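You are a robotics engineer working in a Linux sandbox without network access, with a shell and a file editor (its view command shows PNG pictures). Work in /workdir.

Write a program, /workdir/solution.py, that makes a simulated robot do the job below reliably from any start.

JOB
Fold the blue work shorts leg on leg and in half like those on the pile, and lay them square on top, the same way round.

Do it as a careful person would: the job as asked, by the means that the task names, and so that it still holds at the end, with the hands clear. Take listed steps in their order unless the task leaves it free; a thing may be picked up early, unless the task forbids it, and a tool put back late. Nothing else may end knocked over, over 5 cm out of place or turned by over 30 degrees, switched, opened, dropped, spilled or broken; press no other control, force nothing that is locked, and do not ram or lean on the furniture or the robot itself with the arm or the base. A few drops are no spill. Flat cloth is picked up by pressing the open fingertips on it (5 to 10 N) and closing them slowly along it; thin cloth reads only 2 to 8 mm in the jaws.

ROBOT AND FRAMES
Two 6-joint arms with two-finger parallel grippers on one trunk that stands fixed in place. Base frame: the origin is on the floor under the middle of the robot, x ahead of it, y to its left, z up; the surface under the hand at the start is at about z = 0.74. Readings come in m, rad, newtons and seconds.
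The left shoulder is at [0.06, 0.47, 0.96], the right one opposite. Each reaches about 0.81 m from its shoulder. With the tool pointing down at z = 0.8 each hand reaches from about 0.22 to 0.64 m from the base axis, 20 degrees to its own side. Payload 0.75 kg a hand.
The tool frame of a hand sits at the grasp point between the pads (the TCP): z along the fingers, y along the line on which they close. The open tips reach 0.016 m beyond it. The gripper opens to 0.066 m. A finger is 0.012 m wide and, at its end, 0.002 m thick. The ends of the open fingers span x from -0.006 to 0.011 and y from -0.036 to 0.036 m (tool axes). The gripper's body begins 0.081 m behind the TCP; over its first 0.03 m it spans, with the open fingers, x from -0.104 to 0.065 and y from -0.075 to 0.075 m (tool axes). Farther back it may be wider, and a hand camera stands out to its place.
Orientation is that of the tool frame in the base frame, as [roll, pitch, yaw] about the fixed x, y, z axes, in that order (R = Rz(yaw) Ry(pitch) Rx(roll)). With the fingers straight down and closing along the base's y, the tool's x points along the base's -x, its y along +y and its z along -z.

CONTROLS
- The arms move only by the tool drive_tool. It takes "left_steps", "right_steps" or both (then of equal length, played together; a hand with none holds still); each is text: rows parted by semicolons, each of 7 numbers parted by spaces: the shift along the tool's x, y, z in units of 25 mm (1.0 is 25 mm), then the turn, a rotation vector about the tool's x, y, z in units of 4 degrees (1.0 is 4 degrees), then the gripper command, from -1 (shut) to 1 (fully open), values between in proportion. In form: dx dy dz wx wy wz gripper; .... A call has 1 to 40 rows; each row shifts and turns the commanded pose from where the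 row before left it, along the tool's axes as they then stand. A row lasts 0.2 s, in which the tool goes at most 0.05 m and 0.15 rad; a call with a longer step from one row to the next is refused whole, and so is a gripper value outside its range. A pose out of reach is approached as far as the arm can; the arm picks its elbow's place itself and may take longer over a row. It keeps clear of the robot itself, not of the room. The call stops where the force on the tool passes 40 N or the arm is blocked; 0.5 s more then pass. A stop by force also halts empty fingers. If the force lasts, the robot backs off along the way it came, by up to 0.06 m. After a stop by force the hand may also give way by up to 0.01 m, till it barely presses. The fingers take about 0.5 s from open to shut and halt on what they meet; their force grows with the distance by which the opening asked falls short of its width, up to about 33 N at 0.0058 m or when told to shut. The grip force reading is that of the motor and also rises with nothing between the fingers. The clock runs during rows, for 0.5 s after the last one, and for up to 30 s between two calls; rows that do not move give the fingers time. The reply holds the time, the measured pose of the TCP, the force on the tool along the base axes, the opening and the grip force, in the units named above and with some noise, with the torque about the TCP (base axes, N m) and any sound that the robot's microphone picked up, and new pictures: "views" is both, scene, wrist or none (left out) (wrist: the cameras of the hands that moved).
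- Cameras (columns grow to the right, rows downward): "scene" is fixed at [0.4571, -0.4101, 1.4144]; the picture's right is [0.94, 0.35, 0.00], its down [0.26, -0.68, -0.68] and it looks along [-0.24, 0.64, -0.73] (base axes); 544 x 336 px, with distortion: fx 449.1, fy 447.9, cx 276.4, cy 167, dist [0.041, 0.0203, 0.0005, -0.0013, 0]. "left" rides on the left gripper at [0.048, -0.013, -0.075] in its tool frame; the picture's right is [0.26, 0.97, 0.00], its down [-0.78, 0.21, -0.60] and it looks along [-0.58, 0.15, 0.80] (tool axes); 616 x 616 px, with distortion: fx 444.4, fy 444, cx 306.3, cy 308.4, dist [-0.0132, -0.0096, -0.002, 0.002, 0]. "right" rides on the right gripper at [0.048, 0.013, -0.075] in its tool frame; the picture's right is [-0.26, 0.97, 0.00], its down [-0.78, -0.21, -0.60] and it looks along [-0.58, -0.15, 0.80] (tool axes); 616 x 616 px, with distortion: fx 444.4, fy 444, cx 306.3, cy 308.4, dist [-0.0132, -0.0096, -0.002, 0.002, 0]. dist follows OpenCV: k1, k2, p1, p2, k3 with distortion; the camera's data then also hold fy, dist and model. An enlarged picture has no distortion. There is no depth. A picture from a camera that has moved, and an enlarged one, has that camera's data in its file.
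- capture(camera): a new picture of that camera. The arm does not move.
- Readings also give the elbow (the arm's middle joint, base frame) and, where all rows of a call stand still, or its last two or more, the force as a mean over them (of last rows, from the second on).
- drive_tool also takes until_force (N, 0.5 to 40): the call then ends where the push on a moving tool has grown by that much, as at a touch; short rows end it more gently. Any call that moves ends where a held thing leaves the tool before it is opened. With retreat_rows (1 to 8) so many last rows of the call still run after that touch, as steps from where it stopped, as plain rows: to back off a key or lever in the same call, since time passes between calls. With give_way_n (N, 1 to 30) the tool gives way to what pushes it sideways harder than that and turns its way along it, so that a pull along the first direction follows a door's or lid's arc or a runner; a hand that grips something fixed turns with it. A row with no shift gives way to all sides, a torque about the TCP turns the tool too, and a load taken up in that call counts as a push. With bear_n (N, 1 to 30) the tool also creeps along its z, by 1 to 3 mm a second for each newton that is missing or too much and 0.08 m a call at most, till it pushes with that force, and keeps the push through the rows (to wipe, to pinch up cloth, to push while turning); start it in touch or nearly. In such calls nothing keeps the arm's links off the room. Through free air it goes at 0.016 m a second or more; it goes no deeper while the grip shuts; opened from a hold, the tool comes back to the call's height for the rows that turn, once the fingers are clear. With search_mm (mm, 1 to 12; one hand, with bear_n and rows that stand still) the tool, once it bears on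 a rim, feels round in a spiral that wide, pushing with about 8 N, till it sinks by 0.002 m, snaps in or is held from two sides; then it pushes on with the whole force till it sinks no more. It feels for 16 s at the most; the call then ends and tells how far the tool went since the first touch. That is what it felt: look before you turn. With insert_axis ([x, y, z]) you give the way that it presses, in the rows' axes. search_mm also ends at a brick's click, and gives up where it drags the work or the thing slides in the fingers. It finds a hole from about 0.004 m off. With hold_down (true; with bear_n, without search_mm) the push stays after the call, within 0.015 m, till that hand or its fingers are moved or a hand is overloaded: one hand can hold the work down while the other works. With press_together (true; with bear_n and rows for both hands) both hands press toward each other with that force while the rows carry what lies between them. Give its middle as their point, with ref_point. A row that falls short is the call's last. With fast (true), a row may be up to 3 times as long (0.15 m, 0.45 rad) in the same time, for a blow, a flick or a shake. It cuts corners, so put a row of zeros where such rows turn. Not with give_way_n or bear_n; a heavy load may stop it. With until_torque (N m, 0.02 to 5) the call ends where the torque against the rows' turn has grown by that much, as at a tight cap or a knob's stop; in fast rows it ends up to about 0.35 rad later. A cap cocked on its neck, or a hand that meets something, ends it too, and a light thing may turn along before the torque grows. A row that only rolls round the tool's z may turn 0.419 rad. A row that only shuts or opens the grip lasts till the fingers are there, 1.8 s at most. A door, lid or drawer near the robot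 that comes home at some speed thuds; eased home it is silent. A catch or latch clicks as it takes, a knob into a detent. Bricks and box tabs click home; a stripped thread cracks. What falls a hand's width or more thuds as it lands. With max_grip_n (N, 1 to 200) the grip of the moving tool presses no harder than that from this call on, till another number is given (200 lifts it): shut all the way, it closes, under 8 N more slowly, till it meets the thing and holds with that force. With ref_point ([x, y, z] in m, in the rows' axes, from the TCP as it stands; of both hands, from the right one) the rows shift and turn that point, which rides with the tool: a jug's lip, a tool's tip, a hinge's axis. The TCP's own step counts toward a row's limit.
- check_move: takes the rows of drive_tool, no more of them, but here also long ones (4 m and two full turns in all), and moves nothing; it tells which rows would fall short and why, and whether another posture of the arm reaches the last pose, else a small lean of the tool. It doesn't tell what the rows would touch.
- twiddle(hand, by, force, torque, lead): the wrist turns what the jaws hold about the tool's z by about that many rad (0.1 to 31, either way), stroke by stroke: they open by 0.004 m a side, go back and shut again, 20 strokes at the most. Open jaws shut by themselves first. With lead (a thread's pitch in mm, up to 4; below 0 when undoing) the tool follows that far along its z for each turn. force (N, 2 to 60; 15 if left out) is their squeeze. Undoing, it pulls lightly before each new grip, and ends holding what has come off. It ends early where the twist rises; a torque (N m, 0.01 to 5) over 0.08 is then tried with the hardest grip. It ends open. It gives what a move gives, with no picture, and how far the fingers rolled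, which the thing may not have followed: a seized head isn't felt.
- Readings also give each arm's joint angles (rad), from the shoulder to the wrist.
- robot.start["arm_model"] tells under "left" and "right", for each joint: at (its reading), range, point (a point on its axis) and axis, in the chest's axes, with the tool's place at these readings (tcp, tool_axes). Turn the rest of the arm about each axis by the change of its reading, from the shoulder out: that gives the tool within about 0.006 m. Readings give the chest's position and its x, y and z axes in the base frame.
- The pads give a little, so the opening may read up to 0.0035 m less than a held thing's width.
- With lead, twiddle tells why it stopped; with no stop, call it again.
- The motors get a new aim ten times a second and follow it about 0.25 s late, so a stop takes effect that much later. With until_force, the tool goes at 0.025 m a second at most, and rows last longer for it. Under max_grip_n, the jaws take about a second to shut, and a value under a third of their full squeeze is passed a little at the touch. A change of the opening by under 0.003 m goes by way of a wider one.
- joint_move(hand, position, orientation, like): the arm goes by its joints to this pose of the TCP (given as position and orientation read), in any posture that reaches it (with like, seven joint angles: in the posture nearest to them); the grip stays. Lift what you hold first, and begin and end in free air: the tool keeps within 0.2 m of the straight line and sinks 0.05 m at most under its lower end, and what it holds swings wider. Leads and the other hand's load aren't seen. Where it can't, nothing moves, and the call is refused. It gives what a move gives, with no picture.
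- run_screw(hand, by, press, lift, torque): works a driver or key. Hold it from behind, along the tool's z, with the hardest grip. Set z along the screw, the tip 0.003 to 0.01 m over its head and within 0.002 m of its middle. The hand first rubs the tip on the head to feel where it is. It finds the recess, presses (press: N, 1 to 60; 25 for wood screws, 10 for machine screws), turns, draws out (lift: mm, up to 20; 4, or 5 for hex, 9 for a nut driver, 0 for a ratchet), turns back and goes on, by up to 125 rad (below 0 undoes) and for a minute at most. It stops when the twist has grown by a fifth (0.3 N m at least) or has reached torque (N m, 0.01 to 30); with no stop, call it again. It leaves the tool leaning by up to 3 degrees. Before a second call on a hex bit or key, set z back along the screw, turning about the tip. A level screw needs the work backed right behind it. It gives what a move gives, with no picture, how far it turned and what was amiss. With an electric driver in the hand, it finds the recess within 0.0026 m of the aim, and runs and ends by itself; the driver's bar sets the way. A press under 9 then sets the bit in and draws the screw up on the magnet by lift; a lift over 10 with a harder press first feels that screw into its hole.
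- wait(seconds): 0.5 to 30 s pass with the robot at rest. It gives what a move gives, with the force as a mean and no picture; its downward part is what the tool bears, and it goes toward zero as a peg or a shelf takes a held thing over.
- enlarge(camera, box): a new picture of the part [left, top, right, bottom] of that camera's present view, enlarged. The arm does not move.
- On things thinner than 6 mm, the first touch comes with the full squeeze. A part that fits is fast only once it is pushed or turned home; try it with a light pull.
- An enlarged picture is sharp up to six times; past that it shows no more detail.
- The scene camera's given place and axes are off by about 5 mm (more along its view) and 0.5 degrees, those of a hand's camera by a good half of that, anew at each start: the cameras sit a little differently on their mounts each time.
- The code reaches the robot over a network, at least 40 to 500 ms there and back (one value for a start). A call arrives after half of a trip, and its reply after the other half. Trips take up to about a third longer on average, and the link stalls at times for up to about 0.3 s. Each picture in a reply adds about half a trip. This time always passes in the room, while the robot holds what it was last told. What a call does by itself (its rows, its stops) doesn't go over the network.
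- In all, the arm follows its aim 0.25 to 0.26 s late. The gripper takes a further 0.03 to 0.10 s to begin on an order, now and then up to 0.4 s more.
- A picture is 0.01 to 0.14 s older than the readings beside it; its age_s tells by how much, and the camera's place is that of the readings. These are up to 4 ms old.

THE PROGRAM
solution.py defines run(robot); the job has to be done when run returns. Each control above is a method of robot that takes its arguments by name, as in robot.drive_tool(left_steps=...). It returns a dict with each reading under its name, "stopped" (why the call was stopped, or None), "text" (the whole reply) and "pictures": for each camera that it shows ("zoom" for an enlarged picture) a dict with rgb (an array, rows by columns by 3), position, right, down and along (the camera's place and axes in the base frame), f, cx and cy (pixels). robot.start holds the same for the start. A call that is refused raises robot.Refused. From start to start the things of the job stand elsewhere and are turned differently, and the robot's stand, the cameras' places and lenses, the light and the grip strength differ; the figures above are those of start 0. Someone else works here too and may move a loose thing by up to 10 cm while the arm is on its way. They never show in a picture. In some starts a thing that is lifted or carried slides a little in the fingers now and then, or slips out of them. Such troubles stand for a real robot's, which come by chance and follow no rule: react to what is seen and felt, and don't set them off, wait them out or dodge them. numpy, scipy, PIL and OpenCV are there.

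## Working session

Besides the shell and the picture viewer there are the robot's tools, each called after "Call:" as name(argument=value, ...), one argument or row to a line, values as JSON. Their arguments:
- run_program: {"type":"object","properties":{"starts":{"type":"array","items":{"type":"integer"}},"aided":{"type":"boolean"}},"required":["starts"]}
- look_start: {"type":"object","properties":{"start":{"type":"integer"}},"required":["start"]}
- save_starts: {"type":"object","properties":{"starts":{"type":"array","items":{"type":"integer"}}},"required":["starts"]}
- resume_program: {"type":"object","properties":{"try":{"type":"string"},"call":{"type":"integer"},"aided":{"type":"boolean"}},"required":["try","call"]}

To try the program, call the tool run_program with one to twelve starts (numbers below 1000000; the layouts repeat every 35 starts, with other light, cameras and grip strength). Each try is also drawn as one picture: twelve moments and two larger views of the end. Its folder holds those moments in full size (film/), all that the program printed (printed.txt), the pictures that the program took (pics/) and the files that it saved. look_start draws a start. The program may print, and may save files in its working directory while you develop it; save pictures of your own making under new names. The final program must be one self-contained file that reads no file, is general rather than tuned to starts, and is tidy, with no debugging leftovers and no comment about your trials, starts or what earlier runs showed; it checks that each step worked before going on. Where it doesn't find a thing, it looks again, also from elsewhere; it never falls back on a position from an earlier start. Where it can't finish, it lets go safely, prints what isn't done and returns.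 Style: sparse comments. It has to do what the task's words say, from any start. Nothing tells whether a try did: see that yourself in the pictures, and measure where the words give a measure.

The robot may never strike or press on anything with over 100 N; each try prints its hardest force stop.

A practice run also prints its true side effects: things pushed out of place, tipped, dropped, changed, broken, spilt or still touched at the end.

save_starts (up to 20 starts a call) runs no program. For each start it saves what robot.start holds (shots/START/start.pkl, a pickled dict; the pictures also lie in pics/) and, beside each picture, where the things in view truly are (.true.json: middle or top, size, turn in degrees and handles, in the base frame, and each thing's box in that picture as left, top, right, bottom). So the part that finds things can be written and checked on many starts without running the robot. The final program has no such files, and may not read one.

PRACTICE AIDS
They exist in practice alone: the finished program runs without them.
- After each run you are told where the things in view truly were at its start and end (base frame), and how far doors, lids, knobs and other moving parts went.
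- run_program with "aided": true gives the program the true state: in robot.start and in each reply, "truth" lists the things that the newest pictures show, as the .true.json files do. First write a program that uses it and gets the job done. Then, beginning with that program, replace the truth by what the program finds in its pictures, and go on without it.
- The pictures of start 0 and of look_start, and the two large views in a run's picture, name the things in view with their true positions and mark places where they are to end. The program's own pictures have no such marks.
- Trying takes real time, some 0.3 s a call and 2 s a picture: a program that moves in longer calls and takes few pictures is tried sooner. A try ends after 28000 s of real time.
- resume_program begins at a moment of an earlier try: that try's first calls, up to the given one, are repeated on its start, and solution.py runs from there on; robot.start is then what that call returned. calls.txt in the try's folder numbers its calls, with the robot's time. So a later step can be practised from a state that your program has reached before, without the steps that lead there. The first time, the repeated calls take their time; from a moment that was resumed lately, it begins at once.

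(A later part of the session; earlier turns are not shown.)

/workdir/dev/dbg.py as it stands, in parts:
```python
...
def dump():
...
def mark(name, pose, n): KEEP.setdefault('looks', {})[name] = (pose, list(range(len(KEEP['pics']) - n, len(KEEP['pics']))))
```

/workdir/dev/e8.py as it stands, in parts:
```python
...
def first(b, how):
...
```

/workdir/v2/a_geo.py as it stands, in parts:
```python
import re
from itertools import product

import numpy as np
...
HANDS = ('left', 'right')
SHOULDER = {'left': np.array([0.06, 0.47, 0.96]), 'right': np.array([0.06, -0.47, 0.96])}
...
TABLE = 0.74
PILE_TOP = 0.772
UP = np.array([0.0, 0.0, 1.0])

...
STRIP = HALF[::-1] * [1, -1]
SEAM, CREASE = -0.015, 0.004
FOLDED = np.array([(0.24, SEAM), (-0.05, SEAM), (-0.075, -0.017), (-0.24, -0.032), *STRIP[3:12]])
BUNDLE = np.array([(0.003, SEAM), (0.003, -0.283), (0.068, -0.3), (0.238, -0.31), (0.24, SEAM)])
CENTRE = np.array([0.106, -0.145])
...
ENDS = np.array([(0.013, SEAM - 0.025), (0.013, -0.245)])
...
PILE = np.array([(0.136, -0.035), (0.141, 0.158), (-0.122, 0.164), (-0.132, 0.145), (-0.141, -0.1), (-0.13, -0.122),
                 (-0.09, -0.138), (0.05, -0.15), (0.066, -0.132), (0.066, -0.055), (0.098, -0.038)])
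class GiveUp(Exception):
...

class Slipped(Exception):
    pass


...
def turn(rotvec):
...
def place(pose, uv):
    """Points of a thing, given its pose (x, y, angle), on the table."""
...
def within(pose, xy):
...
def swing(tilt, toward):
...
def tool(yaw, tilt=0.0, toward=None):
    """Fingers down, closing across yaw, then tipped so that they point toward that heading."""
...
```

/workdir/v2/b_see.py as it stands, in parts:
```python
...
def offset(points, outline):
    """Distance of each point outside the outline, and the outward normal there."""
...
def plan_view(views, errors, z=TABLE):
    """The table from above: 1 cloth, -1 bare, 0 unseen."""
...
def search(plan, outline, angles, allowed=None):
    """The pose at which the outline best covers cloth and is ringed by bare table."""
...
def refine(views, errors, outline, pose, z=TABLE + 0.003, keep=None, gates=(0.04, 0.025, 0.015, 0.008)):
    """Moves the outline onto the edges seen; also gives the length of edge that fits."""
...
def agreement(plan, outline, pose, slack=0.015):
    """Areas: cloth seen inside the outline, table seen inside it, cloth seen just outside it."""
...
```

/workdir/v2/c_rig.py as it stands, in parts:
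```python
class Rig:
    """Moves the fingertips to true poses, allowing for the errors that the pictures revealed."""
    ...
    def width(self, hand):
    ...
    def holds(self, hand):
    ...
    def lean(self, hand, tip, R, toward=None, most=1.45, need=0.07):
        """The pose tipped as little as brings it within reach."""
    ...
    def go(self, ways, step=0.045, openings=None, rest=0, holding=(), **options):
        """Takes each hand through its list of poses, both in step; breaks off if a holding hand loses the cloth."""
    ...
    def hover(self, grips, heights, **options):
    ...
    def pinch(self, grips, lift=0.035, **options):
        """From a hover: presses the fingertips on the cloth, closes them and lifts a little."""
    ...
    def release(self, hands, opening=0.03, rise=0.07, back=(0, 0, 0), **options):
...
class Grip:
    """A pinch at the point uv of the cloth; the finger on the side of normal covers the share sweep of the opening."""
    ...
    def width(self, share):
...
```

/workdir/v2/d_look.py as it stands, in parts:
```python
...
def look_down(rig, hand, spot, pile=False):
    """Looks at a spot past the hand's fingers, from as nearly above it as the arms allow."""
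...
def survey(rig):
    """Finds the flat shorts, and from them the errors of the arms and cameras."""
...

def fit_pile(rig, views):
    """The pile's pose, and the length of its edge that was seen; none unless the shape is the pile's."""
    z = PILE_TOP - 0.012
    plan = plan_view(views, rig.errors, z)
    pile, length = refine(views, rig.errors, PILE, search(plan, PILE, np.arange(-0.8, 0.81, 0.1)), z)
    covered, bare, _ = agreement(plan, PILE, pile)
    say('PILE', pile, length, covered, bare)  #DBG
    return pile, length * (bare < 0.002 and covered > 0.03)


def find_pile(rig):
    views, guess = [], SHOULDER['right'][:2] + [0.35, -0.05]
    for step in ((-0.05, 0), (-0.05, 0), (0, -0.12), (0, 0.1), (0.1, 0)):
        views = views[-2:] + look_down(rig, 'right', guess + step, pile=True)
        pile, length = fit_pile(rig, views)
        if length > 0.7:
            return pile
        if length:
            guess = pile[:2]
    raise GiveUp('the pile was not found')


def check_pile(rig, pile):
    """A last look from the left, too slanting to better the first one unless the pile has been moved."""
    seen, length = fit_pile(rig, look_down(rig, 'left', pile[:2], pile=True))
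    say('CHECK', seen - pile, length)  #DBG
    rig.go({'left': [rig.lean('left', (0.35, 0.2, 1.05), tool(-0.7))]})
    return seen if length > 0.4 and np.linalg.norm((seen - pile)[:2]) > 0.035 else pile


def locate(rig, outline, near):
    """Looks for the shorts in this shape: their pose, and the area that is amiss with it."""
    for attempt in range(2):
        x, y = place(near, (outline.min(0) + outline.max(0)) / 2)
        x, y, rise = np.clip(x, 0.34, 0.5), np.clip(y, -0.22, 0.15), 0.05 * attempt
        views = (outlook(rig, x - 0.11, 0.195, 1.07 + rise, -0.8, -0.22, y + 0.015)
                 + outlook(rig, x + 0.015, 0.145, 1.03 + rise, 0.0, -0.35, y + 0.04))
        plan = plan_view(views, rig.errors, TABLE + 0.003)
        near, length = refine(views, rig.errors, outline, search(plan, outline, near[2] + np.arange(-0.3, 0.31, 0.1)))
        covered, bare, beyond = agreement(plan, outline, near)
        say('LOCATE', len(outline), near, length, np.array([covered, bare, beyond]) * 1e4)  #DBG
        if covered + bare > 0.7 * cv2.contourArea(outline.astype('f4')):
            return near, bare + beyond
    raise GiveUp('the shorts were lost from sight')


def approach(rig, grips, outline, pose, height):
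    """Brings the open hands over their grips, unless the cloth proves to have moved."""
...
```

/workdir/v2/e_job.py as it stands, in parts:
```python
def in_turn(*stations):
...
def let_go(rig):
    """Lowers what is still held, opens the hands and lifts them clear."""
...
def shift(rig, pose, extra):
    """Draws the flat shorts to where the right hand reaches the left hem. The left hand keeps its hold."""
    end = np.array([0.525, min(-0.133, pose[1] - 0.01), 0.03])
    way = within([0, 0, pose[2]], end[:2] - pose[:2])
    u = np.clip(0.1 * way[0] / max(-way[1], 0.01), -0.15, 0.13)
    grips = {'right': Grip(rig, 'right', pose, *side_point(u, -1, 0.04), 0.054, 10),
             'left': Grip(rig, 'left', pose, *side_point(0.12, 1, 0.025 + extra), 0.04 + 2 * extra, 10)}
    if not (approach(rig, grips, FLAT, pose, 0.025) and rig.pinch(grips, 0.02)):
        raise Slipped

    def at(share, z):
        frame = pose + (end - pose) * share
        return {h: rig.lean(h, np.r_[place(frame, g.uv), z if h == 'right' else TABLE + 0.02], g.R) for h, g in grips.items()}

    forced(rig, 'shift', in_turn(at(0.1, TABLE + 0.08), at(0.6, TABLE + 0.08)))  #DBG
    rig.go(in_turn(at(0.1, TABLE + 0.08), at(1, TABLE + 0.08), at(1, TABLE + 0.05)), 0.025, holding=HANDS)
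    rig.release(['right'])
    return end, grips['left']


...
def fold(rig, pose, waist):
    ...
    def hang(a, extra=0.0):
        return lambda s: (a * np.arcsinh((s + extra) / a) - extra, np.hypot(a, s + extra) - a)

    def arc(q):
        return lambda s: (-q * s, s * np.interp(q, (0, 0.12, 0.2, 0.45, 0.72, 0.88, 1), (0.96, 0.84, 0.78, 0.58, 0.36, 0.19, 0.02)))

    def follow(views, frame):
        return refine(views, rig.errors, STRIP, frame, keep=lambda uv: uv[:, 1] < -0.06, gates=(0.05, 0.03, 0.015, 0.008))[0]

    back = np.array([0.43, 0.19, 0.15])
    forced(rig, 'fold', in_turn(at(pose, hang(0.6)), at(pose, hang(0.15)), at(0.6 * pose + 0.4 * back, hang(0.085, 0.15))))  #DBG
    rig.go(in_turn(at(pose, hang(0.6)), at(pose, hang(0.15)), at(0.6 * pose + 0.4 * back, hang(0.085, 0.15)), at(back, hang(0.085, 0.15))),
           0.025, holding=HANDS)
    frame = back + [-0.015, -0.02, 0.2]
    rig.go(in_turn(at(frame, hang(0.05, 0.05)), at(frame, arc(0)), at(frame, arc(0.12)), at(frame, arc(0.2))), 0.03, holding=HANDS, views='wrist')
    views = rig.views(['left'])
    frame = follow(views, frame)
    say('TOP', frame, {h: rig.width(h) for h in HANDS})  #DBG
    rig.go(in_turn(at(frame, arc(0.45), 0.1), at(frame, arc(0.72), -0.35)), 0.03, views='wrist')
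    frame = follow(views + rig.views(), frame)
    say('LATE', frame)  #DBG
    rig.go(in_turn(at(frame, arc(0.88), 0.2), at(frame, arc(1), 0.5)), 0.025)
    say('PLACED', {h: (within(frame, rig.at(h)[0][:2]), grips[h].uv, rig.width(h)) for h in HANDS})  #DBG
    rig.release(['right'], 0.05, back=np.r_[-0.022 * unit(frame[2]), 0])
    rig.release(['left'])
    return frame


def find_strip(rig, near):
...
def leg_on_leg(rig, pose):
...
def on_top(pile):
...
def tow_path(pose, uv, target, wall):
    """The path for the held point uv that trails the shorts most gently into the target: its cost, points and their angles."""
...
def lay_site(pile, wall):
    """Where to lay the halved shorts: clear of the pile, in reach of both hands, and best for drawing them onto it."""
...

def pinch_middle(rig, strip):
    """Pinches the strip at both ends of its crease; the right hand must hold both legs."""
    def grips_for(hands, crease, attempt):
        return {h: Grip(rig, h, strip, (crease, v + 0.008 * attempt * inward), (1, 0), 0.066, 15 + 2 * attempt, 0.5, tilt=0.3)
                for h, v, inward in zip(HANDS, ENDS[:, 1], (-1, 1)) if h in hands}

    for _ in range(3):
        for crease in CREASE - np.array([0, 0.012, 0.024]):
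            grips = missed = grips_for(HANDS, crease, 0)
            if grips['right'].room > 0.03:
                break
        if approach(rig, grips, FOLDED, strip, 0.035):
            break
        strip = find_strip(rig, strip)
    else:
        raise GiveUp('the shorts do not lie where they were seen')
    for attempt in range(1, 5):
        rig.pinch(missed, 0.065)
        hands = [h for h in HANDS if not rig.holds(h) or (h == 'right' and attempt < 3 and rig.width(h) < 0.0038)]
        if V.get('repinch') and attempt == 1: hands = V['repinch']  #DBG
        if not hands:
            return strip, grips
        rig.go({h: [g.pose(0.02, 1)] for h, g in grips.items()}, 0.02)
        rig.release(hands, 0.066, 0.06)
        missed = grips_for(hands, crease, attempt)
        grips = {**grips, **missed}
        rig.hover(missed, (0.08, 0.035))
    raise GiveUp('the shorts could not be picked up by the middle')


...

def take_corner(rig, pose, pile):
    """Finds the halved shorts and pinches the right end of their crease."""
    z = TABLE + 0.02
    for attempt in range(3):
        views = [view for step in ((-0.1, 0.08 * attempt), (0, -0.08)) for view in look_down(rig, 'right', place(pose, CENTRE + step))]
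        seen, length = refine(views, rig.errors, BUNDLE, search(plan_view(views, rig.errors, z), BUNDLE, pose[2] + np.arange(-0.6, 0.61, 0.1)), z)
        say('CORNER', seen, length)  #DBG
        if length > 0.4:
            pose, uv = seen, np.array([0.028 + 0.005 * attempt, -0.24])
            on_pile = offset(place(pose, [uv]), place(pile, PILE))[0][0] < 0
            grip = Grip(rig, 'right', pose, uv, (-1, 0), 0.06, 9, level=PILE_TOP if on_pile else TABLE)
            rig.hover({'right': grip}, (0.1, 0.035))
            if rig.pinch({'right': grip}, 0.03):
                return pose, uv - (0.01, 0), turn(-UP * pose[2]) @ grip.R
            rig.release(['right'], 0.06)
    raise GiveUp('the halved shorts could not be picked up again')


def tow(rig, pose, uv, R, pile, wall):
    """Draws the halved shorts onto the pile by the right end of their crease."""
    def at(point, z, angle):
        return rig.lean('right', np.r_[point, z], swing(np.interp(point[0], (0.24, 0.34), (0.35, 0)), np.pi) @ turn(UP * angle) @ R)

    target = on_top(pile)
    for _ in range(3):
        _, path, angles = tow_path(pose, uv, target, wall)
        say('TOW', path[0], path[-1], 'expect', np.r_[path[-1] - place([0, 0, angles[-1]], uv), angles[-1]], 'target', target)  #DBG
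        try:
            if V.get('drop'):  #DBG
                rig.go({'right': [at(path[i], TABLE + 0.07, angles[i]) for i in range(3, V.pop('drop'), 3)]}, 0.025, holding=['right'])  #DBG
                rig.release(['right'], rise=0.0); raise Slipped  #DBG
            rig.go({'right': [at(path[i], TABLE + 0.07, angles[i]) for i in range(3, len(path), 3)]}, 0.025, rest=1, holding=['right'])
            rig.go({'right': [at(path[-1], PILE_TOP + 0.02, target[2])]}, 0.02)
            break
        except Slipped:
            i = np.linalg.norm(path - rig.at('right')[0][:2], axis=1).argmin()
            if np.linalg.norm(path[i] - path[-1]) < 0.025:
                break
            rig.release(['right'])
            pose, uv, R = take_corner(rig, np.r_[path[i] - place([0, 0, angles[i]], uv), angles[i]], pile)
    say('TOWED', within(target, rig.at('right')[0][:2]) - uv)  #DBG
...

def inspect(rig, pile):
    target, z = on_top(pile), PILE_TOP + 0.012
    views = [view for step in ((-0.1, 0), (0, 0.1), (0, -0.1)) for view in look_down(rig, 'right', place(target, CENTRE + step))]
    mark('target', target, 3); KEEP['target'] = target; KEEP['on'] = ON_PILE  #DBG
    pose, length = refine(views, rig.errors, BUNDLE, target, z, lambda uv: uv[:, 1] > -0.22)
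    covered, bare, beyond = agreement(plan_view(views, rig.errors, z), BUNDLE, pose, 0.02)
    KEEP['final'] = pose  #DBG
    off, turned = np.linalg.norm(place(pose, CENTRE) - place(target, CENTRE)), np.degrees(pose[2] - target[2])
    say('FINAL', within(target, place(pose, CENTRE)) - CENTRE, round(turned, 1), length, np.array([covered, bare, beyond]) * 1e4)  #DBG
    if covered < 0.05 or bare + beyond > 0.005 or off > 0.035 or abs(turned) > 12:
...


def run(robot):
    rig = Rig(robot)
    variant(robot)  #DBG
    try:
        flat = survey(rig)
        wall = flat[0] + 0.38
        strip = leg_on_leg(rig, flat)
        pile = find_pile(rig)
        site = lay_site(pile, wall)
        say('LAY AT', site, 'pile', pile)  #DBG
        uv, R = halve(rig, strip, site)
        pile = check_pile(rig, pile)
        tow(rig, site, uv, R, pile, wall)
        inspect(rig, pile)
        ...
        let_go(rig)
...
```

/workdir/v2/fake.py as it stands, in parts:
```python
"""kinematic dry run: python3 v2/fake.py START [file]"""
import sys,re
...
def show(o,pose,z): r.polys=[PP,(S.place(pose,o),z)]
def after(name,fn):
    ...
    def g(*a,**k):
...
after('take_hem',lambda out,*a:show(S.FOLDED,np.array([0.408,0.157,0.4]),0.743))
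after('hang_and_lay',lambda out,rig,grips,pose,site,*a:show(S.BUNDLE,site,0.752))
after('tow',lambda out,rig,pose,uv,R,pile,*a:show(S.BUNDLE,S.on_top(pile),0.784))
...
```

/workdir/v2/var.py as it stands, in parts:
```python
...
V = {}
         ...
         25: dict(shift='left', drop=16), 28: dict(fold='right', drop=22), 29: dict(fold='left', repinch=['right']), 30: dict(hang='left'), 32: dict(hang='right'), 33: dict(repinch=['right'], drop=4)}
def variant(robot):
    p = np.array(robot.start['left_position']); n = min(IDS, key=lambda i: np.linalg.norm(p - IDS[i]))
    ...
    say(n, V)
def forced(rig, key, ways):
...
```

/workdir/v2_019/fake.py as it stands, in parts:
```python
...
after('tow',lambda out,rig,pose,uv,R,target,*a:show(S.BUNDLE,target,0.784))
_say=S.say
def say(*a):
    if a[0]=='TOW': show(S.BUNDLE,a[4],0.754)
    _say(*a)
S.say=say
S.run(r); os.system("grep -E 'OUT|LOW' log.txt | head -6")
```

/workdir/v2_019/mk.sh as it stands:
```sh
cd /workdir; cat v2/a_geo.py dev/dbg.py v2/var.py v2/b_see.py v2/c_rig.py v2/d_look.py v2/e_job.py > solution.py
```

```bash
cd /workdir; python3 - <<'E'
def sub(f,a,b):
    s=open(f).read(); assert s.count(a)==1,(f,a,s.count(a)); open(f,'w').write(s.replace(a,b))
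def cut(f,a,b,new):
    s=open(f).read(); i=s.index(a); j=s.index(b,i) if b else len(s); open(f,'w').write(s[:i]+new+s[j:])
sub('v2/a_geo.py',"class Slipped(Exception):","class Slipped(GiveUp):")
sub('v2/a_geo.py',"PILE_TOP = 0.772","PILE_TOP, PILE_EDGE = 0.772, 0.76")
sub('v2/c_rig.py',"                raise Slipped\n","                raise Slipped('the shorts slipped from the fingers')\n")
f='v2/d_look.py'
cut(f,"def fit_pile","def locate",'''def find_pile(rig):
    views, guess = [], SHOULDER['right'][:2] + [0.35, -0.05]
    for step in ((-0.05, 0), (-0.05, 0), (0, -0.12), (0, 0.1), (0.1, 0)):
        views = views[-2:] + look_down(rig, 'right', guess + step, pile=True)
        plan = plan_view(views, rig.errors, PILE_EDGE)
        pile, length = refine(views, rig.errors, PILE, search(plan, PILE, np.arange(-0.8, 0.81, 0.1)), PILE_EDGE)
        covered, bare, _ = agreement(plan, PILE, pile)
        say('PILE', pile, length, covered, bare)  #DBG
        if bare < 0.002 and covered > 0.03:
            if length > 0.7:
                return pile
            guess = pile[:2]
    raise GiveUp('the pile was not found')


def pile_moved(rig, pile):
    plan = plan_view(look_down(rig, 'left', pile[:2], pile=True), rig.errors, PILE_EDGE)
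    rig.go({'left': [rig.lean('left', (0.35, 0.2, 1.05), tool(-0.7))]})
    say('CHECK', agreement(plan, PILE, pile, 0.025) * 1e4)  #DBG
    return agreement(plan, PILE, pile, 0.025)[1] > 0.0012


''')
f='v2/e_job.py'
cut(f,"    def follow(views, frame):","    back = np.array","")
cut(f,"    frame = back + [-0.015","    say('LATE'",'''    # The lower leg lags and swings while it is drawn back.
    frame = back + [-0.015, -0.02, 0.2]
    rig.go(in_turn(at(frame, hang(0.05, 0.05)), at(frame, arc(0)), at(frame, arc(0.12)), at(frame, arc(0.2))), 0.03, holding=HANDS)
    frame[2] += 0.05
    rig.go(in_turn(at(frame, arc(0.45), 0.1), at(frame, arc(0.72), -0.35)), 0.03, views='wrist')
    say('TOP', frame, {h: rig.width(h) for h in HANDS})  #DBG
    frame, _ = refine(rig.views(), rig.errors, STRIP, frame, keep=lambda uv: uv[:, 1] < -0.06)
''')
sub(f,"rig.pinch(grips, 0.02)):\n        raise Slipped\n","rig.pinch(grips, 0.02)):\n        raise Slipped('the side seams were missed')\n")
cut(f,"def pinch_middle","def take_corner",'''def lift_by_middle(rig, strip):
    """Pinches both ends of the crease, on the right through both legs, and lifts till the halves hang together."""
    def grips_for(hands, attempt):
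        return {h: Grip(rig, h, strip, (crease, v + 0.008 * attempt * inward), (1, 0), 0.066, 15 + 2 * attempt, 0.5, tilt=0.3)
                for h, v, inward in zip(HANDS, ENDS[:, 1], (-1, 1)) if h in hands}

    for _ in range(3):
        for crease in CREASE - np.array([0, 0.012, 0.024]):
            grips = fresh = grips_for(HANDS, 0)
            if grips['right'].room > 0.03:
                break
        if approach(rig, grips, FOLDED, strip, 0.035):
            break
        strip = find_strip(rig, strip)
    else:
        raise GiveUp('the shorts do not lie where they were seen')
    for attempt in range(1, 5):
        held = rig.pinch(fresh, 0.065)
        one_leg = attempt < 3 and rig.width('right') < 0.0038
        if held and not one_leg:
            with suppress(Slipped):
                forced(rig, 'hang', {h: [rig.lean(h, g.tip + UP * V.get('z', 0.12), g.R)] for h, g in grips.items()})  #DBG
                rig.go({h: [rig.lean(h, g.tip + UP * HANG, g.R)] for h, g in grips.items()}, 0.025, holding=HANDS)
                return strip, grips
        missed = [h for h in HANDS if not rig.holds(h) or (h == 'right' and one_leg)]
        rig.go({h: [g.pose(0.02, 1)] for h, g in grips.items()}, 0.02)
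        rig.release(missed, 0.066, 0.06)
        fresh = grips_for(missed, attempt)
        grips = {**grips, **fresh}
        rig.hover(fresh, (0.08, 0.035))
    raise GiveUp('the shorts could not be picked up by the middle')


def halve(rig, strip, site):
    """Lays the hanging shorts on the site, legs first. The right hand keeps its hold, which is returned."""
    strip, grips = lift_by_middle(rig, strip)

    def at(u, z):
        return {h: rig.lean(h, np.r_[place(site, (u, g.uv[1])), TABLE + z], turn(UP * (site[2] - strip[2])) @ g.R) for h, g in grips.items()}

    rig.go(in_turn(at(0.253, HANG), at(0.253, 0.25)), 0.025, rest=2)
    rig.go(in_turn(at(0.193, 0.185), at(0.118, 0.12), at(0.033, 0.05), at(ENDS[0, 0], 0.024)), 0.02)
    rig.release(['left'])
    say('LAID', site)  #DBG
    views = look_down(rig, 'left', place(site, (0.12, -0.1)))
    pose, _ = refine(views, rig.errors, BUNDLE, site, TABLE + 0.02, lambda uv: uv[:, 1] > -0.15)
    covered, bare, beyond = agreement(plan_view(views, rig.errors, TABLE + 0.012), BUNDLE, pose, 0.025)
    say('SEEN', pose - site, np.array([covered, bare, beyond]) * 1e4, rig.width('right'))  #DBG
    mark('bundle', site, 1)  #DBG
    if bare + beyond > 0.012:
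        raise GiveUp('the shorts did not fold neatly in half')
    return np.array([ENDS[1, 0], grips['right'].uv[1]]), turn(-UP * strip[2]) @ grips['right'].R


''')
cut(f,"def take_corner","def inspect",'''def take_corner(rig, pose, pile):
    """Finds the halved shorts and pinches the right end of their crease, with both fingers on one level if it can."""
    def pile_gaps(v, opening):
        return offset(place(pose, [(0.028, v), (0.028 - opening, v)]), place(pile, PILE))[0]

    z = TABLE + 0.02
    for attempt in range(3):
        views = [view for step in ((-0.1, 0.08 * attempt), (0, -0.08)) for view in look_down(rig, 'right', place(pose, CENTRE + step))]
        seen = search(plan_view(views, rig.errors, z), BUNDLE, pose[2] + np.arange(-0.6, 0.61, 0.1))
        seen, length = refine(views, rig.errors, BUNDLE, seen, z)
        say('CORNER', seen, length)  #DBG
        if length > 0.4:
            pose = seen
            v, opening = max(product((-0.24, -0.26, -0.215, -0.19), (0.06, 0.048)),
                             key=lambda c: min(max(pile_gaps(*c).min(), -pile_gaps(*c).max()), 0.02))
            level = PILE_TOP if pile_gaps(v, opening).min() < 0.005 else TABLE
            grip = Grip(rig, 'right', pose, (0.028 + 0.005 * attempt, v), (-1, 0), opening, 9, level=level)
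            rig.hover({'right': grip}, (0.1, 0.035))
            if rig.pinch({'right': grip}, 0.03):
                return pose, grip.uv - (0.008, 0.018), turn(-UP * pose[2]) @ grip.R
            rig.release(['right'], 0.06)
    raise GiveUp('the halved shorts could not be picked up again')


def tow(rig, pose, uv, R, pile, wall):
    """Draws the halved shorts onto the pile by the right end of their crease."""
    def at(point, z, angle):
        return rig.lean('right', np.r_[point, z], swing(np.interp(point[0], (0.24, 0.34), (0.35, 0)), np.pi) @ turn(UP * angle) @ R)

    target = on_top(pile)
    for _ in range(3):
        _, path, angles = tow_path(pose, uv, target, wall)
        say('TOW', path[0], path[-1], 'expect', np.r_[path[-1] - place([0, 0, angles[-1]], uv), angles[-1]], 'target', target)  #DBG
        with suppress(Slipped):
            if V.get('drop'):  #DBG
                rig.go({'right': [at(path[i], TABLE + 0.07, angles[i]) for i in range(3, V.pop('drop'), 3)]}, 0.025, holding=['right'])  #DBG
                rig.release(['right'], rise=0.0); raise Slipped  #DBG
            rig.go({'right': [at(path[i], TABLE + 0.07, angles[i]) for i in range(3, len(path), 3)]}, 0.025, rest=1, holding=['right'])
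            rig.go({'right': [at(path[-1], PILE_TOP + 0.02, target[2])]}, 0.02)
        i = np.linalg.norm(path - rig.at('right')[0][:2], axis=1).argmin()
        say('TOWED', within(target, rig.at('right')[0][:2]) - uv)  #DBG
        rig.release(['right'])
        if np.linalg.norm(path[i] - path[-1]) < 0.03:
            return
        pose, uv, R = take_corner(rig, np.r_[path[i] - place([0, 0, angles[i]], uv), angles[i]], pile)
    raise GiveUp('the halved shorts could not be drawn onto the pile')


def halve_and_stack(rig, strip, wall):
    pile = find_pile(rig)
    pose = lay_site(pile, wall)
    say('LAY AT', pose, 'pile', pile)  #DBG
    uv, R = halve(rig, strip, pose)
    if pile_moved(rig, pile) or V.get('moved'):
        rig.release(['right'])
        pile = find_pile(rig)
        pose, uv, R = take_corner(rig, pose, pile)
    tow(rig, pose, uv, R, pile, wall)
    return pile


''')
cut(f,"def run(robot)",None,'''def run(robot):
    rig = Rig(robot)
    variant(robot)  #DBG
    try:
        flat = survey(rig)
        strip = leg_on_leg(rig, flat)
        inspect(rig, halve_and_stack(rig, strip, wall=flat[0] + WALL))
    except (GiveUp, robot.Refused) as trouble:
        print('Not done:', trouble)
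        say('NOT DONE', repr(trouble))  #DBG
        let_go(rig)
    finally: dump()  #DBG
''')
sub('v2/a_geo.py',"import re\n","import re\nfrom contextlib import suppress\n")
sub('v2/a_geo.py',"UP = np.array","WALL = 0.38\nHANG = 0.27\nUP = np.array")
s=open('v2/fake.py').read()
s=s.replace("after('hang_and_lay',lambda out,rig,grips,pose,site,*a:show(S.BUNDLE,site,0.752))","_say=S.say\ndef say(*a):\n    if a[0]=='LAID': show(S.BUNDLE,a[1],0.752)\n    _say(*a)\nS.say=say")
open('v2/fake.py','w').write(s)
s=open('v2/var.py').read(); i=s.index('TESTS'); j=s.index('def variant')
open('v2/var.py','w').write(s[:i]+"TESTS = {30: dict(hang='left', z=0.1), 32: dict(hang='right', z=0.1), 34: dict(hang='left', z=0.17), 0: dict(hang='right', z=0.17), 33: dict(drop=4), 18: dict(drop=7), 1: dict(moved=1), 23: dict(shift='right', drop=10)}\n"+s[j:])
E
sh v2/mk.sh; python3 v2/fake.py 24;  V="dict(drop=4)" python3 v2/fake.py 20; grep -E '^(LAY|CHECK|TOW|SEEN|FINAL|PILE|CORN|GRIP)' /tmp/fk/log.txt; V="dict(moved=1,hang='left')" python3 v2/fake.py 9; grep -E '^(LAY|CHECK|TOW|SEEN|FINAL|PILE|CORN|GRIP)' /tmp/fk/log.txt
```

```text
Done: the shorts lie on the pile, 0.1 cm off and turned -0 degrees.
Done: the shorts lie on the pile, 0.1 cm off and turned -0 degrees.
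GRIP right [ 0.456 -0.141  0.74 ] 0.336 skew 0 tilt 0 force 10
GRIP left [0.529 0.309 0.74 ] 0.41 skew 0 tilt 0 force 10
GRIP right [0.301 0.166 0.74 ] 0.073 skew 0 tilt 34 force 9
PILE [ 0.353 -0.455 -0.035] 0.84 0.061425 0.0
LAY AT [0.4  0.02 0.3 ] pile [ 0.353 -0.455 -0.035]
GRIP left [0.427 0.122 0.74 ] 0.361 skew 0 tilt 17 force 15
GRIP right [ 0.507 -0.067  0.74 ] 0.061 skew 0 tilt 17 force 15
SEEN [-0.003  0.002 -0.004] [667.75   0.     0.  ] 0.007
CHECK [736.25   0.     0.  ]
TOW [ 0.485 -0.21 ] [ 0.251 -0.536] expect [ 0.241 -0.291 -0.012] target [ 0.247 -0.291 -0.035]
TOWED [0.208 0.283]
CORNER [ 0.375 -0.034  0.332] 1.28
GRIP right [ 0.48  -0.252  0.74 ] 0.509 skew 0 tilt 0 force 9
TOW [ 0.478 -0.272] [ 0.257 -0.549] expect [ 0.246 -0.291 -0.032] target [ 0.247 -0.291 -0.035]
TOWED [-0.  0.]
FINAL [0.    0.001] -0.2 0.72 [675.5   0.    0. ]
Done: the shorts lie on the pile, 0.1 cm off and turned -0 degrees.
GRIP right [ 0.456 -0.141  0.74 ] 0.336 skew 0 tilt 0 force 10
GRIP left [0.529 0.309 0.74 ] 0.41 skew 0 tilt 0 force 10
GRIP right [0.301 0.166 0.74 ] 0.073 skew 0 tilt 34 force 9
PILE [ 0.343 -0.44   0.086] 0.7000000000000001 0.056850000000000005 0.0
LAY AT [0.4  0.04 0.3 ] pile [ 0.343 -0.44   0.086]
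GRIP left [0.427 0.121 0.74 ] 0.36 skew 0 tilt 17 force 15
GRIP right [ 0.507 -0.067  0.74 ] 0.062 skew 0 tilt 17 force 15
GRIP left [0.43  0.114 0.74 ] 0.369 skew 0 tilt 17 force 17
SEEN [-0.004  0.002 -0.004] [668.25   0.     0.  ] 0.007
CHECK [736.75   0.     0.  ]
PILE [ 0.343 -0.44   0.086] 0.7000000000000001 0.056875 0.0
CORNER [0.398 0.038 0.299] 1.22
GRIP right [ 0.495 -0.183  0.74 ] 0.314 skew 0 tilt 0 force 9
TOW [ 0.493 -0.202] [ 0.259 -0.545] expect [ 0.22  -0.289  0.077] target [ 0.217 -0.29   0.086]
TOWED [-0.  0.]
FINAL [0.    0.001] -0.2 0.76 [677.   0.   0.]
```

```bash
cd /workdir; ls; ls v2; cat v2/mk.sh; wc -l v2/*.py solution.py; cat v2/var.py
```

```text
dev
pics
runs
shots
sol_020.py
solution.py
start0
v2
v2_018
v2_019
a_geo.py
b_see.py
c_rig.py
d_look.py
e_job.py
fake.py
mk.sh
var.py
cd /workdir; cat v2/a_geo.py dev/dbg.py v2/var.py v2/b_see.py v2/c_rig.py v2/d_look.py v2/e_job.py > solution.py
  134 v2/a_geo.py
  194 v2/b_see.py
  191 v2/c_rig.py
   87 v2/d_look.py
  315 v2/e_job.py
   28 v2/fake.py
   10 v2/var.py
  950 solution.py
 1909 total
IDS = {0: (0.3251, 0.1411, 1.0334), 1: (0.3175, 0.1571, 1.0595), 2: (0.3259, 0.1397, 1.0613), 3: (0.3263, 0.1392, 1.0354), 4: (0.338, 0.1064, 1.0139), 5: (0.3582, 0.2161, 1.0422), 6: (0.3529, 0.2252, 1.047), 7: (0.3926, 0.2285, 1.0204), 8: (0.2739, 0.0959, 1.0734), 9: (0.3894, 0.2764, 1.0377), 10: (0.3258, 0.1378, 0.994), 11: (0.2815, 0.0695, 1.0621), 12: (0.3532, 0.2242, 1.0712), 13: (0.4099, 0.1887, 0.9717), 14: (0.3441, 0.0806, 0.9678), 15: (0.2856, 0.0525, 1.0429), 16: (0.3885, 0.1533, 0.9819), 17: (0.2727, 0.1004, 1.0678), 18: (0.2822, 0.0682, 1.0591), 19: (0.3354, 0.1134, 1.0089), 20: (0.3491, 0.2308, 1.0479), 21: (0.3799, 0.1746, 0.9718), 22: (0.3182, 0.1555, 1.0419), 23: (0.3807, 0.1719, 0.9847),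 24: (0.4304, 0.2471, 0.9971), 25: (0.3353, 0.1136, 1.033), 26: (0.2897, 0.0152, 1.0496), 27: (0.347, 0.0686, 0.9884), 28: (0.3285, 0.1329, 1.0065), 29: (0.3714, 0.1923, 0.9865), 30: (0.3615, 0.21, 1.039), 31: (0.356, 0.2193, 0.9751), 32: (0.3768, 0.182, 0.9979), 33: (0.3296, 0.1306, 1.0557), 34: (0.3473, 0.0679, 0.9832)}
V = {}
TESTS = {30: dict(hang='left', z=0.1), 32: dict(hang='right', z=0.1), 34: dict(hang='left', z=0.17), 0: dict(hang='right', z=0.17), 33: dict(drop=4), 18: dict(drop=7), 1: dict(moved=1), 23: dict(shift='right', drop=10)}
def variant(robot):
    p = np.array(robot.start['left_position']); n = min(IDS, key=lambda i: np.linalg.norm(p - IDS[i]))
    if 'truth' in robot.start: V.update(TESTS.get(n, {}))
    say(n, V)
def forced(rig, key, ways):
    if key in V:
        rig.go(ways, 0.025); h = V.pop(key); rig.play({h: [rig.sent[h]] * 3}, {h: [0.02] * 3}); say('FORCED', key, h); raise Slipped
```

```bash
cd /workdir; cat v2/a_geo.py v2/b_see.py
```

```text
import re
from contextlib import suppress
from itertools import product

import numpy as np
import cv2
from scipy.spatial.transform import Rotation as Rot

HANDS = ('left', 'right')
SHOULDER = {'left': np.array([0.06, 0.47, 0.96]), 'right': np.array([0.06, -0.47, 0.96])}
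STIFFNESS = np.array([320, 320, 320, 130, 130, 130])
TIP = 0.016
TABLE = 0.74
PILE_TOP, PILE_EDGE = 0.772, 0.76
WALL = 0.38
HANG = 0.27
UP = np.array([0.0, 0.0, 1.0])

# Outlines: u runs from the hems to the waist, v to the left.
HALF = np.array([(0.24, 0.0), (0.24, 0.198), (0.197, 0.2), (0.15, 0.227), (0.1, 0.252), (0.05, 0.269), (0.0, 0.281),
                 (-0.052, 0.288), (-0.07, 0.301), (-0.24, 0.317), (-0.24, 0.032), (-0.075, 0.017), (-0.05, 0.0)])
FLAT = np.vstack([HALF, HALF[-2:0:-1] * [1, -1]])
STRIP = HALF[::-1] * [1, -1]
SEAM, CREASE = -0.015, 0.004
FOLDED = np.array([(0.24, SEAM), (-0.05, SEAM), (-0.075, -0.017), (-0.24, -0.032), *STRIP[3:12]])
BUNDLE = np.array([(0.003, SEAM), (0.003, -0.283), (0.068, -0.3), (0.238, -0.31), (0.24, SEAM)])
CENTRE = np.array([0.106, -0.145])
ON_PILE = np.array([-0.112, 0.16])
ENDS = np.array([(0.013, SEAM - 0.025), (0.013, -0.245)])
DRAG, TRAIL = np.array([0.109, -0.14]), 0.2
PILE = np.array([(0.136, -0.035), (0.141, 0.158), (-0.122, 0.164), (-0.132, 0.145), (-0.141, -0.1), (-0.13, -0.122),
                 (-0.09, -0.138), (0.05, -0.15), (0.066, -0.132), (0.066, -0.055), (0.098, -0.038)])


class GiveUp(Exception):
    pass


class Slipped(GiveUp):
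    pass


def unit(angle):
    return np.array([np.cos(angle), np.sin(angle)])


def bearing(v):
    return np.arctan2(v[1], v[0])


def wrap(angle):
    return (angle + np.pi) % (2 * np.pi) - np.pi


def turn(rotvec):
    return cv2.Rodrigues(np.asarray(rotvec, float))[0]


def rotvec(R):
    return Rot.from_matrix(R).as_rotvec()


def place(pose, uv):
    """Points of a thing, given its pose (x, y, angle), on the table."""
    c, s = unit(pose[2])
    return np.asarray(uv) @ np.array([[c, s], [-s, c]]) + pose[:2]


def within(pose, xy):
    c, s = unit(pose[2])
    return (np.asarray(xy) - pose[:2]) @ np.array([[c, -s], [s, c]])


def swing(tilt, toward):
    return turn(np.array([np.sin(toward), -np.cos(toward), 0.0]) * tilt)


def tool(yaw, tilt=0.0, toward=None):
    """Fingers down, closing across yaw, then tipped so that they point toward that heading."""
    return swing(tilt, yaw if toward is None else toward) @ turn(UP * yaw) @ np.diag([-1.0, 1.0, -1.0])


def between(a, b, share):
    return a[0] + (b[0] - a[0]) * share, a[1] @ turn(rotvec(a[1].T @ b[1]) * share)


def strides(a, b, step, spin):
    """The number of rows from one pose to another."""
    angle = np.linalg.norm(rotvec(a[1].T @ b[1]))
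    return max(1, int(np.ceil(max((np.linalg.norm(b[0] - a[0]) + TIP * angle) / step, angle / spin))))


def heading(hand, p):
    return bearing(p[:2] - SHOULDER[hand][:2])


def arm(hand, tip, R):
    """The joints' axes, a point on each, and the angle left to the nearest joint limit."""
    upper, fore, crank = 0.3059, 0.3, 0.1974
    base, z = SHOULDER[hand], R[:, 2]
    wrist = tip - (0.2 + TIP) * z
    w = wrist - base
    r, d = np.hypot(w[0], w[1]), np.linalg.norm(w)
    out = np.array([w[0] / r, w[1] / r, 0.0])
    side = np.array([-out[1], out[0], 0.0])
    lift = np.arctan2(r, w[2]) - np.arccos(np.clip((upper ** 2 + d * d - fore ** 2) / (2 * upper * d), -1, 1))
    bend = np.pi - np.arccos(np.clip((upper ** 2 + fore ** 2 - d * d) / (2 * upper * fore), -1, 1))
    elbow = base + upper * (np.sin(lift) * out + np.cos(lift) * UP)
    along = np.sin(lift + bend) * out + np.cos(lift + bend) * UP
    under = np.cos(lift + bend) * out - np.sin(lift + bend) * UP
    pitch = np.cross(along, z)
    pitch /= np.linalg.norm(pitch) + 1e-9
    room = min(under @ z - 0.1, 1.2217 + crank - lift, 4 * (0.603 - d), 2.199 - np.arccos(np.clip(along @ z, -1, 1)), 2.9 - bend)
    return np.array([UP, side, side, along, pitch, z]), np.array([base, base, elbow, wrist, wrist, wrist]), room


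def levers(hand, tip, R):
    """How the tool turns and shifts for each joint's error."""
    axes, points, _ = arm(hand, tip, R)
    return axes, np.cross(axes, tip - points)


def pressed(hand, tip, R, force):
    """Where to aim so that the soft arm bears straight down at this pose."""
    shifts = levers(hand, tip, R)[1]
    give = shifts.T @ (shifts[:, 2] / STIFFNESS) * [0.7, 0.7, 1]
    return tip - min(force, 0.035 / give[2]) * give, R


def read_pose(reply, hand):
    R = Rot.from_euler('xyz', reply[hand + '_orientation']).as_matrix()
    return np.array(reply[hand + '_position']) + TIP * R[:, 2], R


def colours(picture):
    red, _, blue = cv2.split(cv2.GaussianBlur(picture['rgb'].astype('f4'), (0, 0), 1.0) + 4)
    return np.log(blue / red), red, blue


def shade_of(picture):
    """The hue of the shorts in this camera: the commonest one that is far bluer than the wood."""
    hue, _, blue = colours(picture)
    hue = hue[blue > 65]
    blues = hue[hue > np.percentile(hue, 5) + 0.65]
    steps = np.arange(0.1, 1.0, 0.01)
    return steps[np.argmax([np.maximum(0.06 - np.abs(blues - step), 0).sum() for step in steps])]


class View:
    """A picture, split into the shorts (or the pile, a deeper blue) and their ground, with the rays to the edge."""

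    def __init__(self, name, reply, shade, pile=False):
        pic = reply['pictures'][name]
        self.name = name
        self.origin = np.array(pic['position'], float)
        self.axes = np.array([pic['right'], pic['down'], pic['along']], float).T
        self.K = np.array([[pic['f'], 0, pic['cx']], [0, pic.get('fy', pic['f']), pic['cy']], [0, 0, 1]])
        self.dist = np.array(pic.get('dist', np.zeros(5)), float)
        if name in HANDS:
            self.tip, self.R = read_pose(reply, name)
            self.levers = levers(name, self.tip, self.R)
        hue, red, blue = colours(pic)
        wood = ((hue < shade - 0.56) & (red > 100)) | ((hue < shade - 0.42) & (red > 200))
        deep = (hue > shade + 0.09) & (blue > 50) & (name in HANDS)
        pale = (hue > shade - 0.25) & (blue > 50) & ~deep
        box = np.ones((3, 3), 'u1')
        cloth, table = [cv2.morphologyEx(m.astype('u1'), cv2.MORPH_OPEN, box, iterations=2)
                        for m in ((deep, wood) if pile else (pale, wood | deep))]
        self.label = cloth.astype('f4') - table
        to_cloth, to_table = [cv2.distanceTransform(1 - m, cv2.DIST_L2, 3) for m in (cloth, table)]
        own = (to_cloth <= to_table).astype('u1')
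        rows, cols = np.nonzero((own > cv2.erode(own, box)) & (to_cloth + to_table < 7))
        soft = cv2.GaussianBlur(own.astype('f4'), (0, 0), 2.0)
        out = -np.stack([cv2.Sobel(soft, -1, 1, 0)[rows, cols], cv2.Sobel(soft, -1, 0, 1)[rows, cols]], 1)
        out /= np.linalg.norm(out, axis=1, keepdims=True) + 1e-9
        pixels = np.stack([cols, rows], 1) + 0.5 * out
        self.rays, self.next = self.cast(pixels), self.cast(pixels + out[:, ::-1] * [1, -1])

    def cast(self, pixels):
        if not len(pixels):
            return np.zeros((0, 3))
        flat = cv2.undistortPoints(np.asarray(pixels, float).reshape(-1, 1, 2), self.K, self.dist).reshape(-1, 2)
        return np.c_[flat, np.ones(len(flat))]

    def camera(self, errors):
        """errors[name]: the mount's turn and shift, then the joints' offsets."""
        e = errors[self.name]
        if self.name not in HANDS:
            return self.origin + self.axes @ e[3:6], turn(e[:3]) @ self.axes
        Q = turn(e[6:] @ self.levers[0])
        origin = self.tip + e[6:] @ self.levers[1] + Q @ (self.origin - self.tip + self.R @ e[3:6])
        return origin, Q @ turn(self.R @ e[:3]) @ self.axes

    def land(self, errors, rays, z):
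        origin, axes = self.camera(errors)
        d = rays @ axes.T
        return origin[:2] + d[:, :2] * ((z - origin[2]) / np.minimum(d[:, 2], -1e-3))[:, None]

    def edge(self, errors, z):
        """Edge points on the level z, their outward normals, and their rays."""
        points = self.land(errors, self.rays, z)
        along = self.land(errors, self.next, z) - points
        normals = along[:, ::-1] * [1, -1] / (np.linalg.norm(along, axis=1, keepdims=True) + 1e-12)
        origin, _ = self.camera(errors)
        ok = np.linalg.norm(points - origin[:2], axis=1) < 2.2 * (origin[2] - z)
        _, first = np.unique(np.round(points[ok] / 0.006), axis=0, return_index=True)
        keep = np.flatnonzero(ok)[first]
        return points[keep], normals[keep], self.rays[keep]

    def sample(self, errors, image, xy, z):
        """The image's values at a grid of places; zero where it doesn't show them."""
        origin, axes = self.camera(errors)
        d = (np.concatenate([xy, np.full(xy.shape[:-1] + (1,), z)], -1) - origin) @ axes
        x, y = d[..., 0] / np.maximum(d[..., 2], 1e-3), d[..., 1] / np.maximum(d[..., 2], 1e-3)
        r2 = np.minimum(x * x + y * y, 1.3)
        k1, k2, p1, p2 = self.dist[:4]
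        s = 1 + k1 * r2 + k2 * r2 * r2
        u = self.K[0, 2] + self.K[0, 0] * (x * s + 2 * p1 * x * y + p2 * (r2 + 2 * x * x))
        v = self.K[1, 2] + self.K[1, 1] * (y * s + p1 * (r2 + 2 * y * y) + 2 * p2 * x * y)
        return cv2.remap(image, np.where(r2 < 1.3, u, -9).astype('f4'), v.astype('f4'), cv2.INTER_NEAREST)


CELL = 0.005
GRID = np.stack(np.meshgrid(np.arange(0.0, 1.0, CELL), np.arange(-1.0, 0.8, CELL), indexing='ij'), -1)


def offset(points, outline):
    """Distance of each point outside the outline, and the outward normal there."""
    step = np.roll(outline, -1, 0) - outline
    rel = points[:, None] - outline
    rel = rel - np.clip((rel * step).sum(2) / (step * step).sum(1), 0, 1)[..., None] * step
    normals = step[:, ::-1] * [1, -1] / np.linalg.norm(step, axis=1, keepdims=True)
    across = (rel * normals).sum(2)
    far = np.hypot(rel[..., 0], rel[..., 1])
    near, each = (far - 1e-4 * np.abs(across)).argmin(1), np.arange(len(points))
    return far[each, near] * np.sign(across[each, near]), normals[near]


def plan_view(views, errors, z=TABLE):
    """The table from above: 1 cloth, -1 bare, 0 unseen."""
    seen = np.array([v.sample(errors, v.label, GRID, z) for v in views])
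    return seen.sum(0) / np.maximum(np.abs(seen).sum(0), 1)


def search(plan, outline, angles, allowed=None):
    """The pose at which the outline best covers cloth and is ringed by bare table."""
    best = (-np.inf, None)
    n = int(np.linalg.norm(outline, axis=1).max() / CELL) + 8
    for angle in angles:
        inside = np.zeros((2 * n + 1, 2 * n + 1), 'u1')
        cv2.fillPoly(inside, [np.round(8 * (place([0, 0, angle], outline)[:, ::-1] / CELL + n)).astype('i4')], 1, shift=3)
        ring = cv2.dilate(inside, cv2.getStructuringElement(cv2.MORPH_ELLIPSE, (13, 13))) - inside
        score = cv2.filter2D(plan.astype('f4'), -1, inside.astype('f4') - ring, borderType=cv2.BORDER_CONSTANT)
        if allowed is not None:
            score[~allowed] = -np.inf
        i = np.unravel_index(score.argmax(), score.shape)
        if score[i] > best[0]:
            best = (score[i], np.array([*GRID[i], angle]))
    return best[1]


def matched(points, normals, outline, pose, gate):
    gap, out = offset(points, place(pose, outline))
    return (np.abs(gap) < gate) & ((normals * out).sum(1) > 0.6), gap, out


def calibrate(views, pose):
    """Fits the flat shorts' pose together with the errors of the cameras and the joints."""
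    spread = {'scene': np.array([0.009] * 3 + [0.005, 0.005, 0.008])}
    spread.update({h: np.array([0.005] * 3 + [0.003] * 3 + [0.01, 0.01, 0.01, 0.035, 0.035, 0.05]) for h in HANDS})
    scale = np.concatenate([[0.1] * 3, *spread.values()])
    start = np.concatenate([pose, np.zeros(len(scale) - 3)])

    def unpack(x):
        x = start + x * scale
        return x[:3], dict(zip(spread, np.split(x[3:], [6, 18])))

    x, z = np.zeros(len(scale)), TABLE + 0.003
    for gate in (0.06, 0.045, 0.03, 0.02, 0.012, 0.008, 0.006):
        pose, errors = unpack(x)
        pairs = []
        for view in views:
            points, normals, rays = view.edge(errors, z)
            ok, gap, out = matched(points, normals, FLAT, pose, gate)
            pairs.append((view, rays[ok], within(pose, points[ok] - gap[ok, None] * out[ok]), within([0, 0, pose[2]], out[ok])))

        def gaps(x):
            pose, errors = unpack(x)
            return np.concatenate([((within(pose, v.land(errors, rays, z)) - foot) * out).sum(1) for v, rays, foot, out in pairs])

        for _ in range(2):
            r = gaps(x)
            J = np.array([gaps(x + 1e-3 * e) - r for e in np.eye(len(x))]).T / 1e-3
            weight = 1 / (1 + (3 * r / gate) ** 2) / 0.006 ** 2
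            x = x - np.linalg.solve(J.T @ (J * weight[:, None]) + np.eye(len(x)), J.T @ (weight * r) + x)
    return unpack(x)


def refine(views, errors, outline, pose, z=TABLE + 0.003, keep=None, gates=(0.04, 0.025, 0.015, 0.008)):
    """Moves the outline onto the edges seen; also gives the length of edge that fits."""
    points, normals = [np.vstack(part) for part in zip(*[v.edge(errors, z)[:2] for v in views])]
    start = pose = np.array(pose, float)
    for gate in np.repeat(gates, 3):
        ok, gap, out = matched(points, normals, outline, pose, gate)
        if keep is not None:
            ok &= keep(within(pose, points))
        arms = points[ok] - pose[:2]
        J = np.c_[out[ok], arms[:, 0] * out[ok, 1] - arms[:, 1] * out[ok, 0]]
        weight = 1 / (1 + (3 * gap[ok] / gate) ** 2)
        prior = np.diag([0.02, 0.02, 0.001])
        pose = pose + np.linalg.solve(J.T @ (J * weight[:, None]) + prior, J.T @ (weight * gap[ok]) + prior @ (start - pose))
    return pose, 0.02 * len(np.unique(np.round(points[ok] / 0.02), axis=0))


def depth_in(outline, pose):
    """How far each cell of the plan lies inside the outline."""
    inside = np.zeros(GRID.shape[:2], 'u1')
    cv2.fillPoly(inside, [np.round(8 * (place(pose, outline) - GRID[0, 0])[:, ::-1] / CELL).astype('i4')], 1, shift=3)
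    return CELL * (cv2.distanceTransform(inside, cv2.DIST_L2, 3) - cv2.distanceTransform(1 - inside, cv2.DIST_L2, 3))


def agreement(plan, outline, pose, slack=0.015):
    """Areas: cloth seen inside the outline, table seen inside it, cloth seen just outside it."""
    depth = depth_in(outline, pose)
    rim = (depth < -slack) & (depth > -slack - 0.02)
    return np.array([((plan > 0.5) & (depth > 0)).sum(), ((plan < -0.5) & (depth > slack)).sum(), ((plan > 0.5) & rim).sum()]) * CELL ** 2
```

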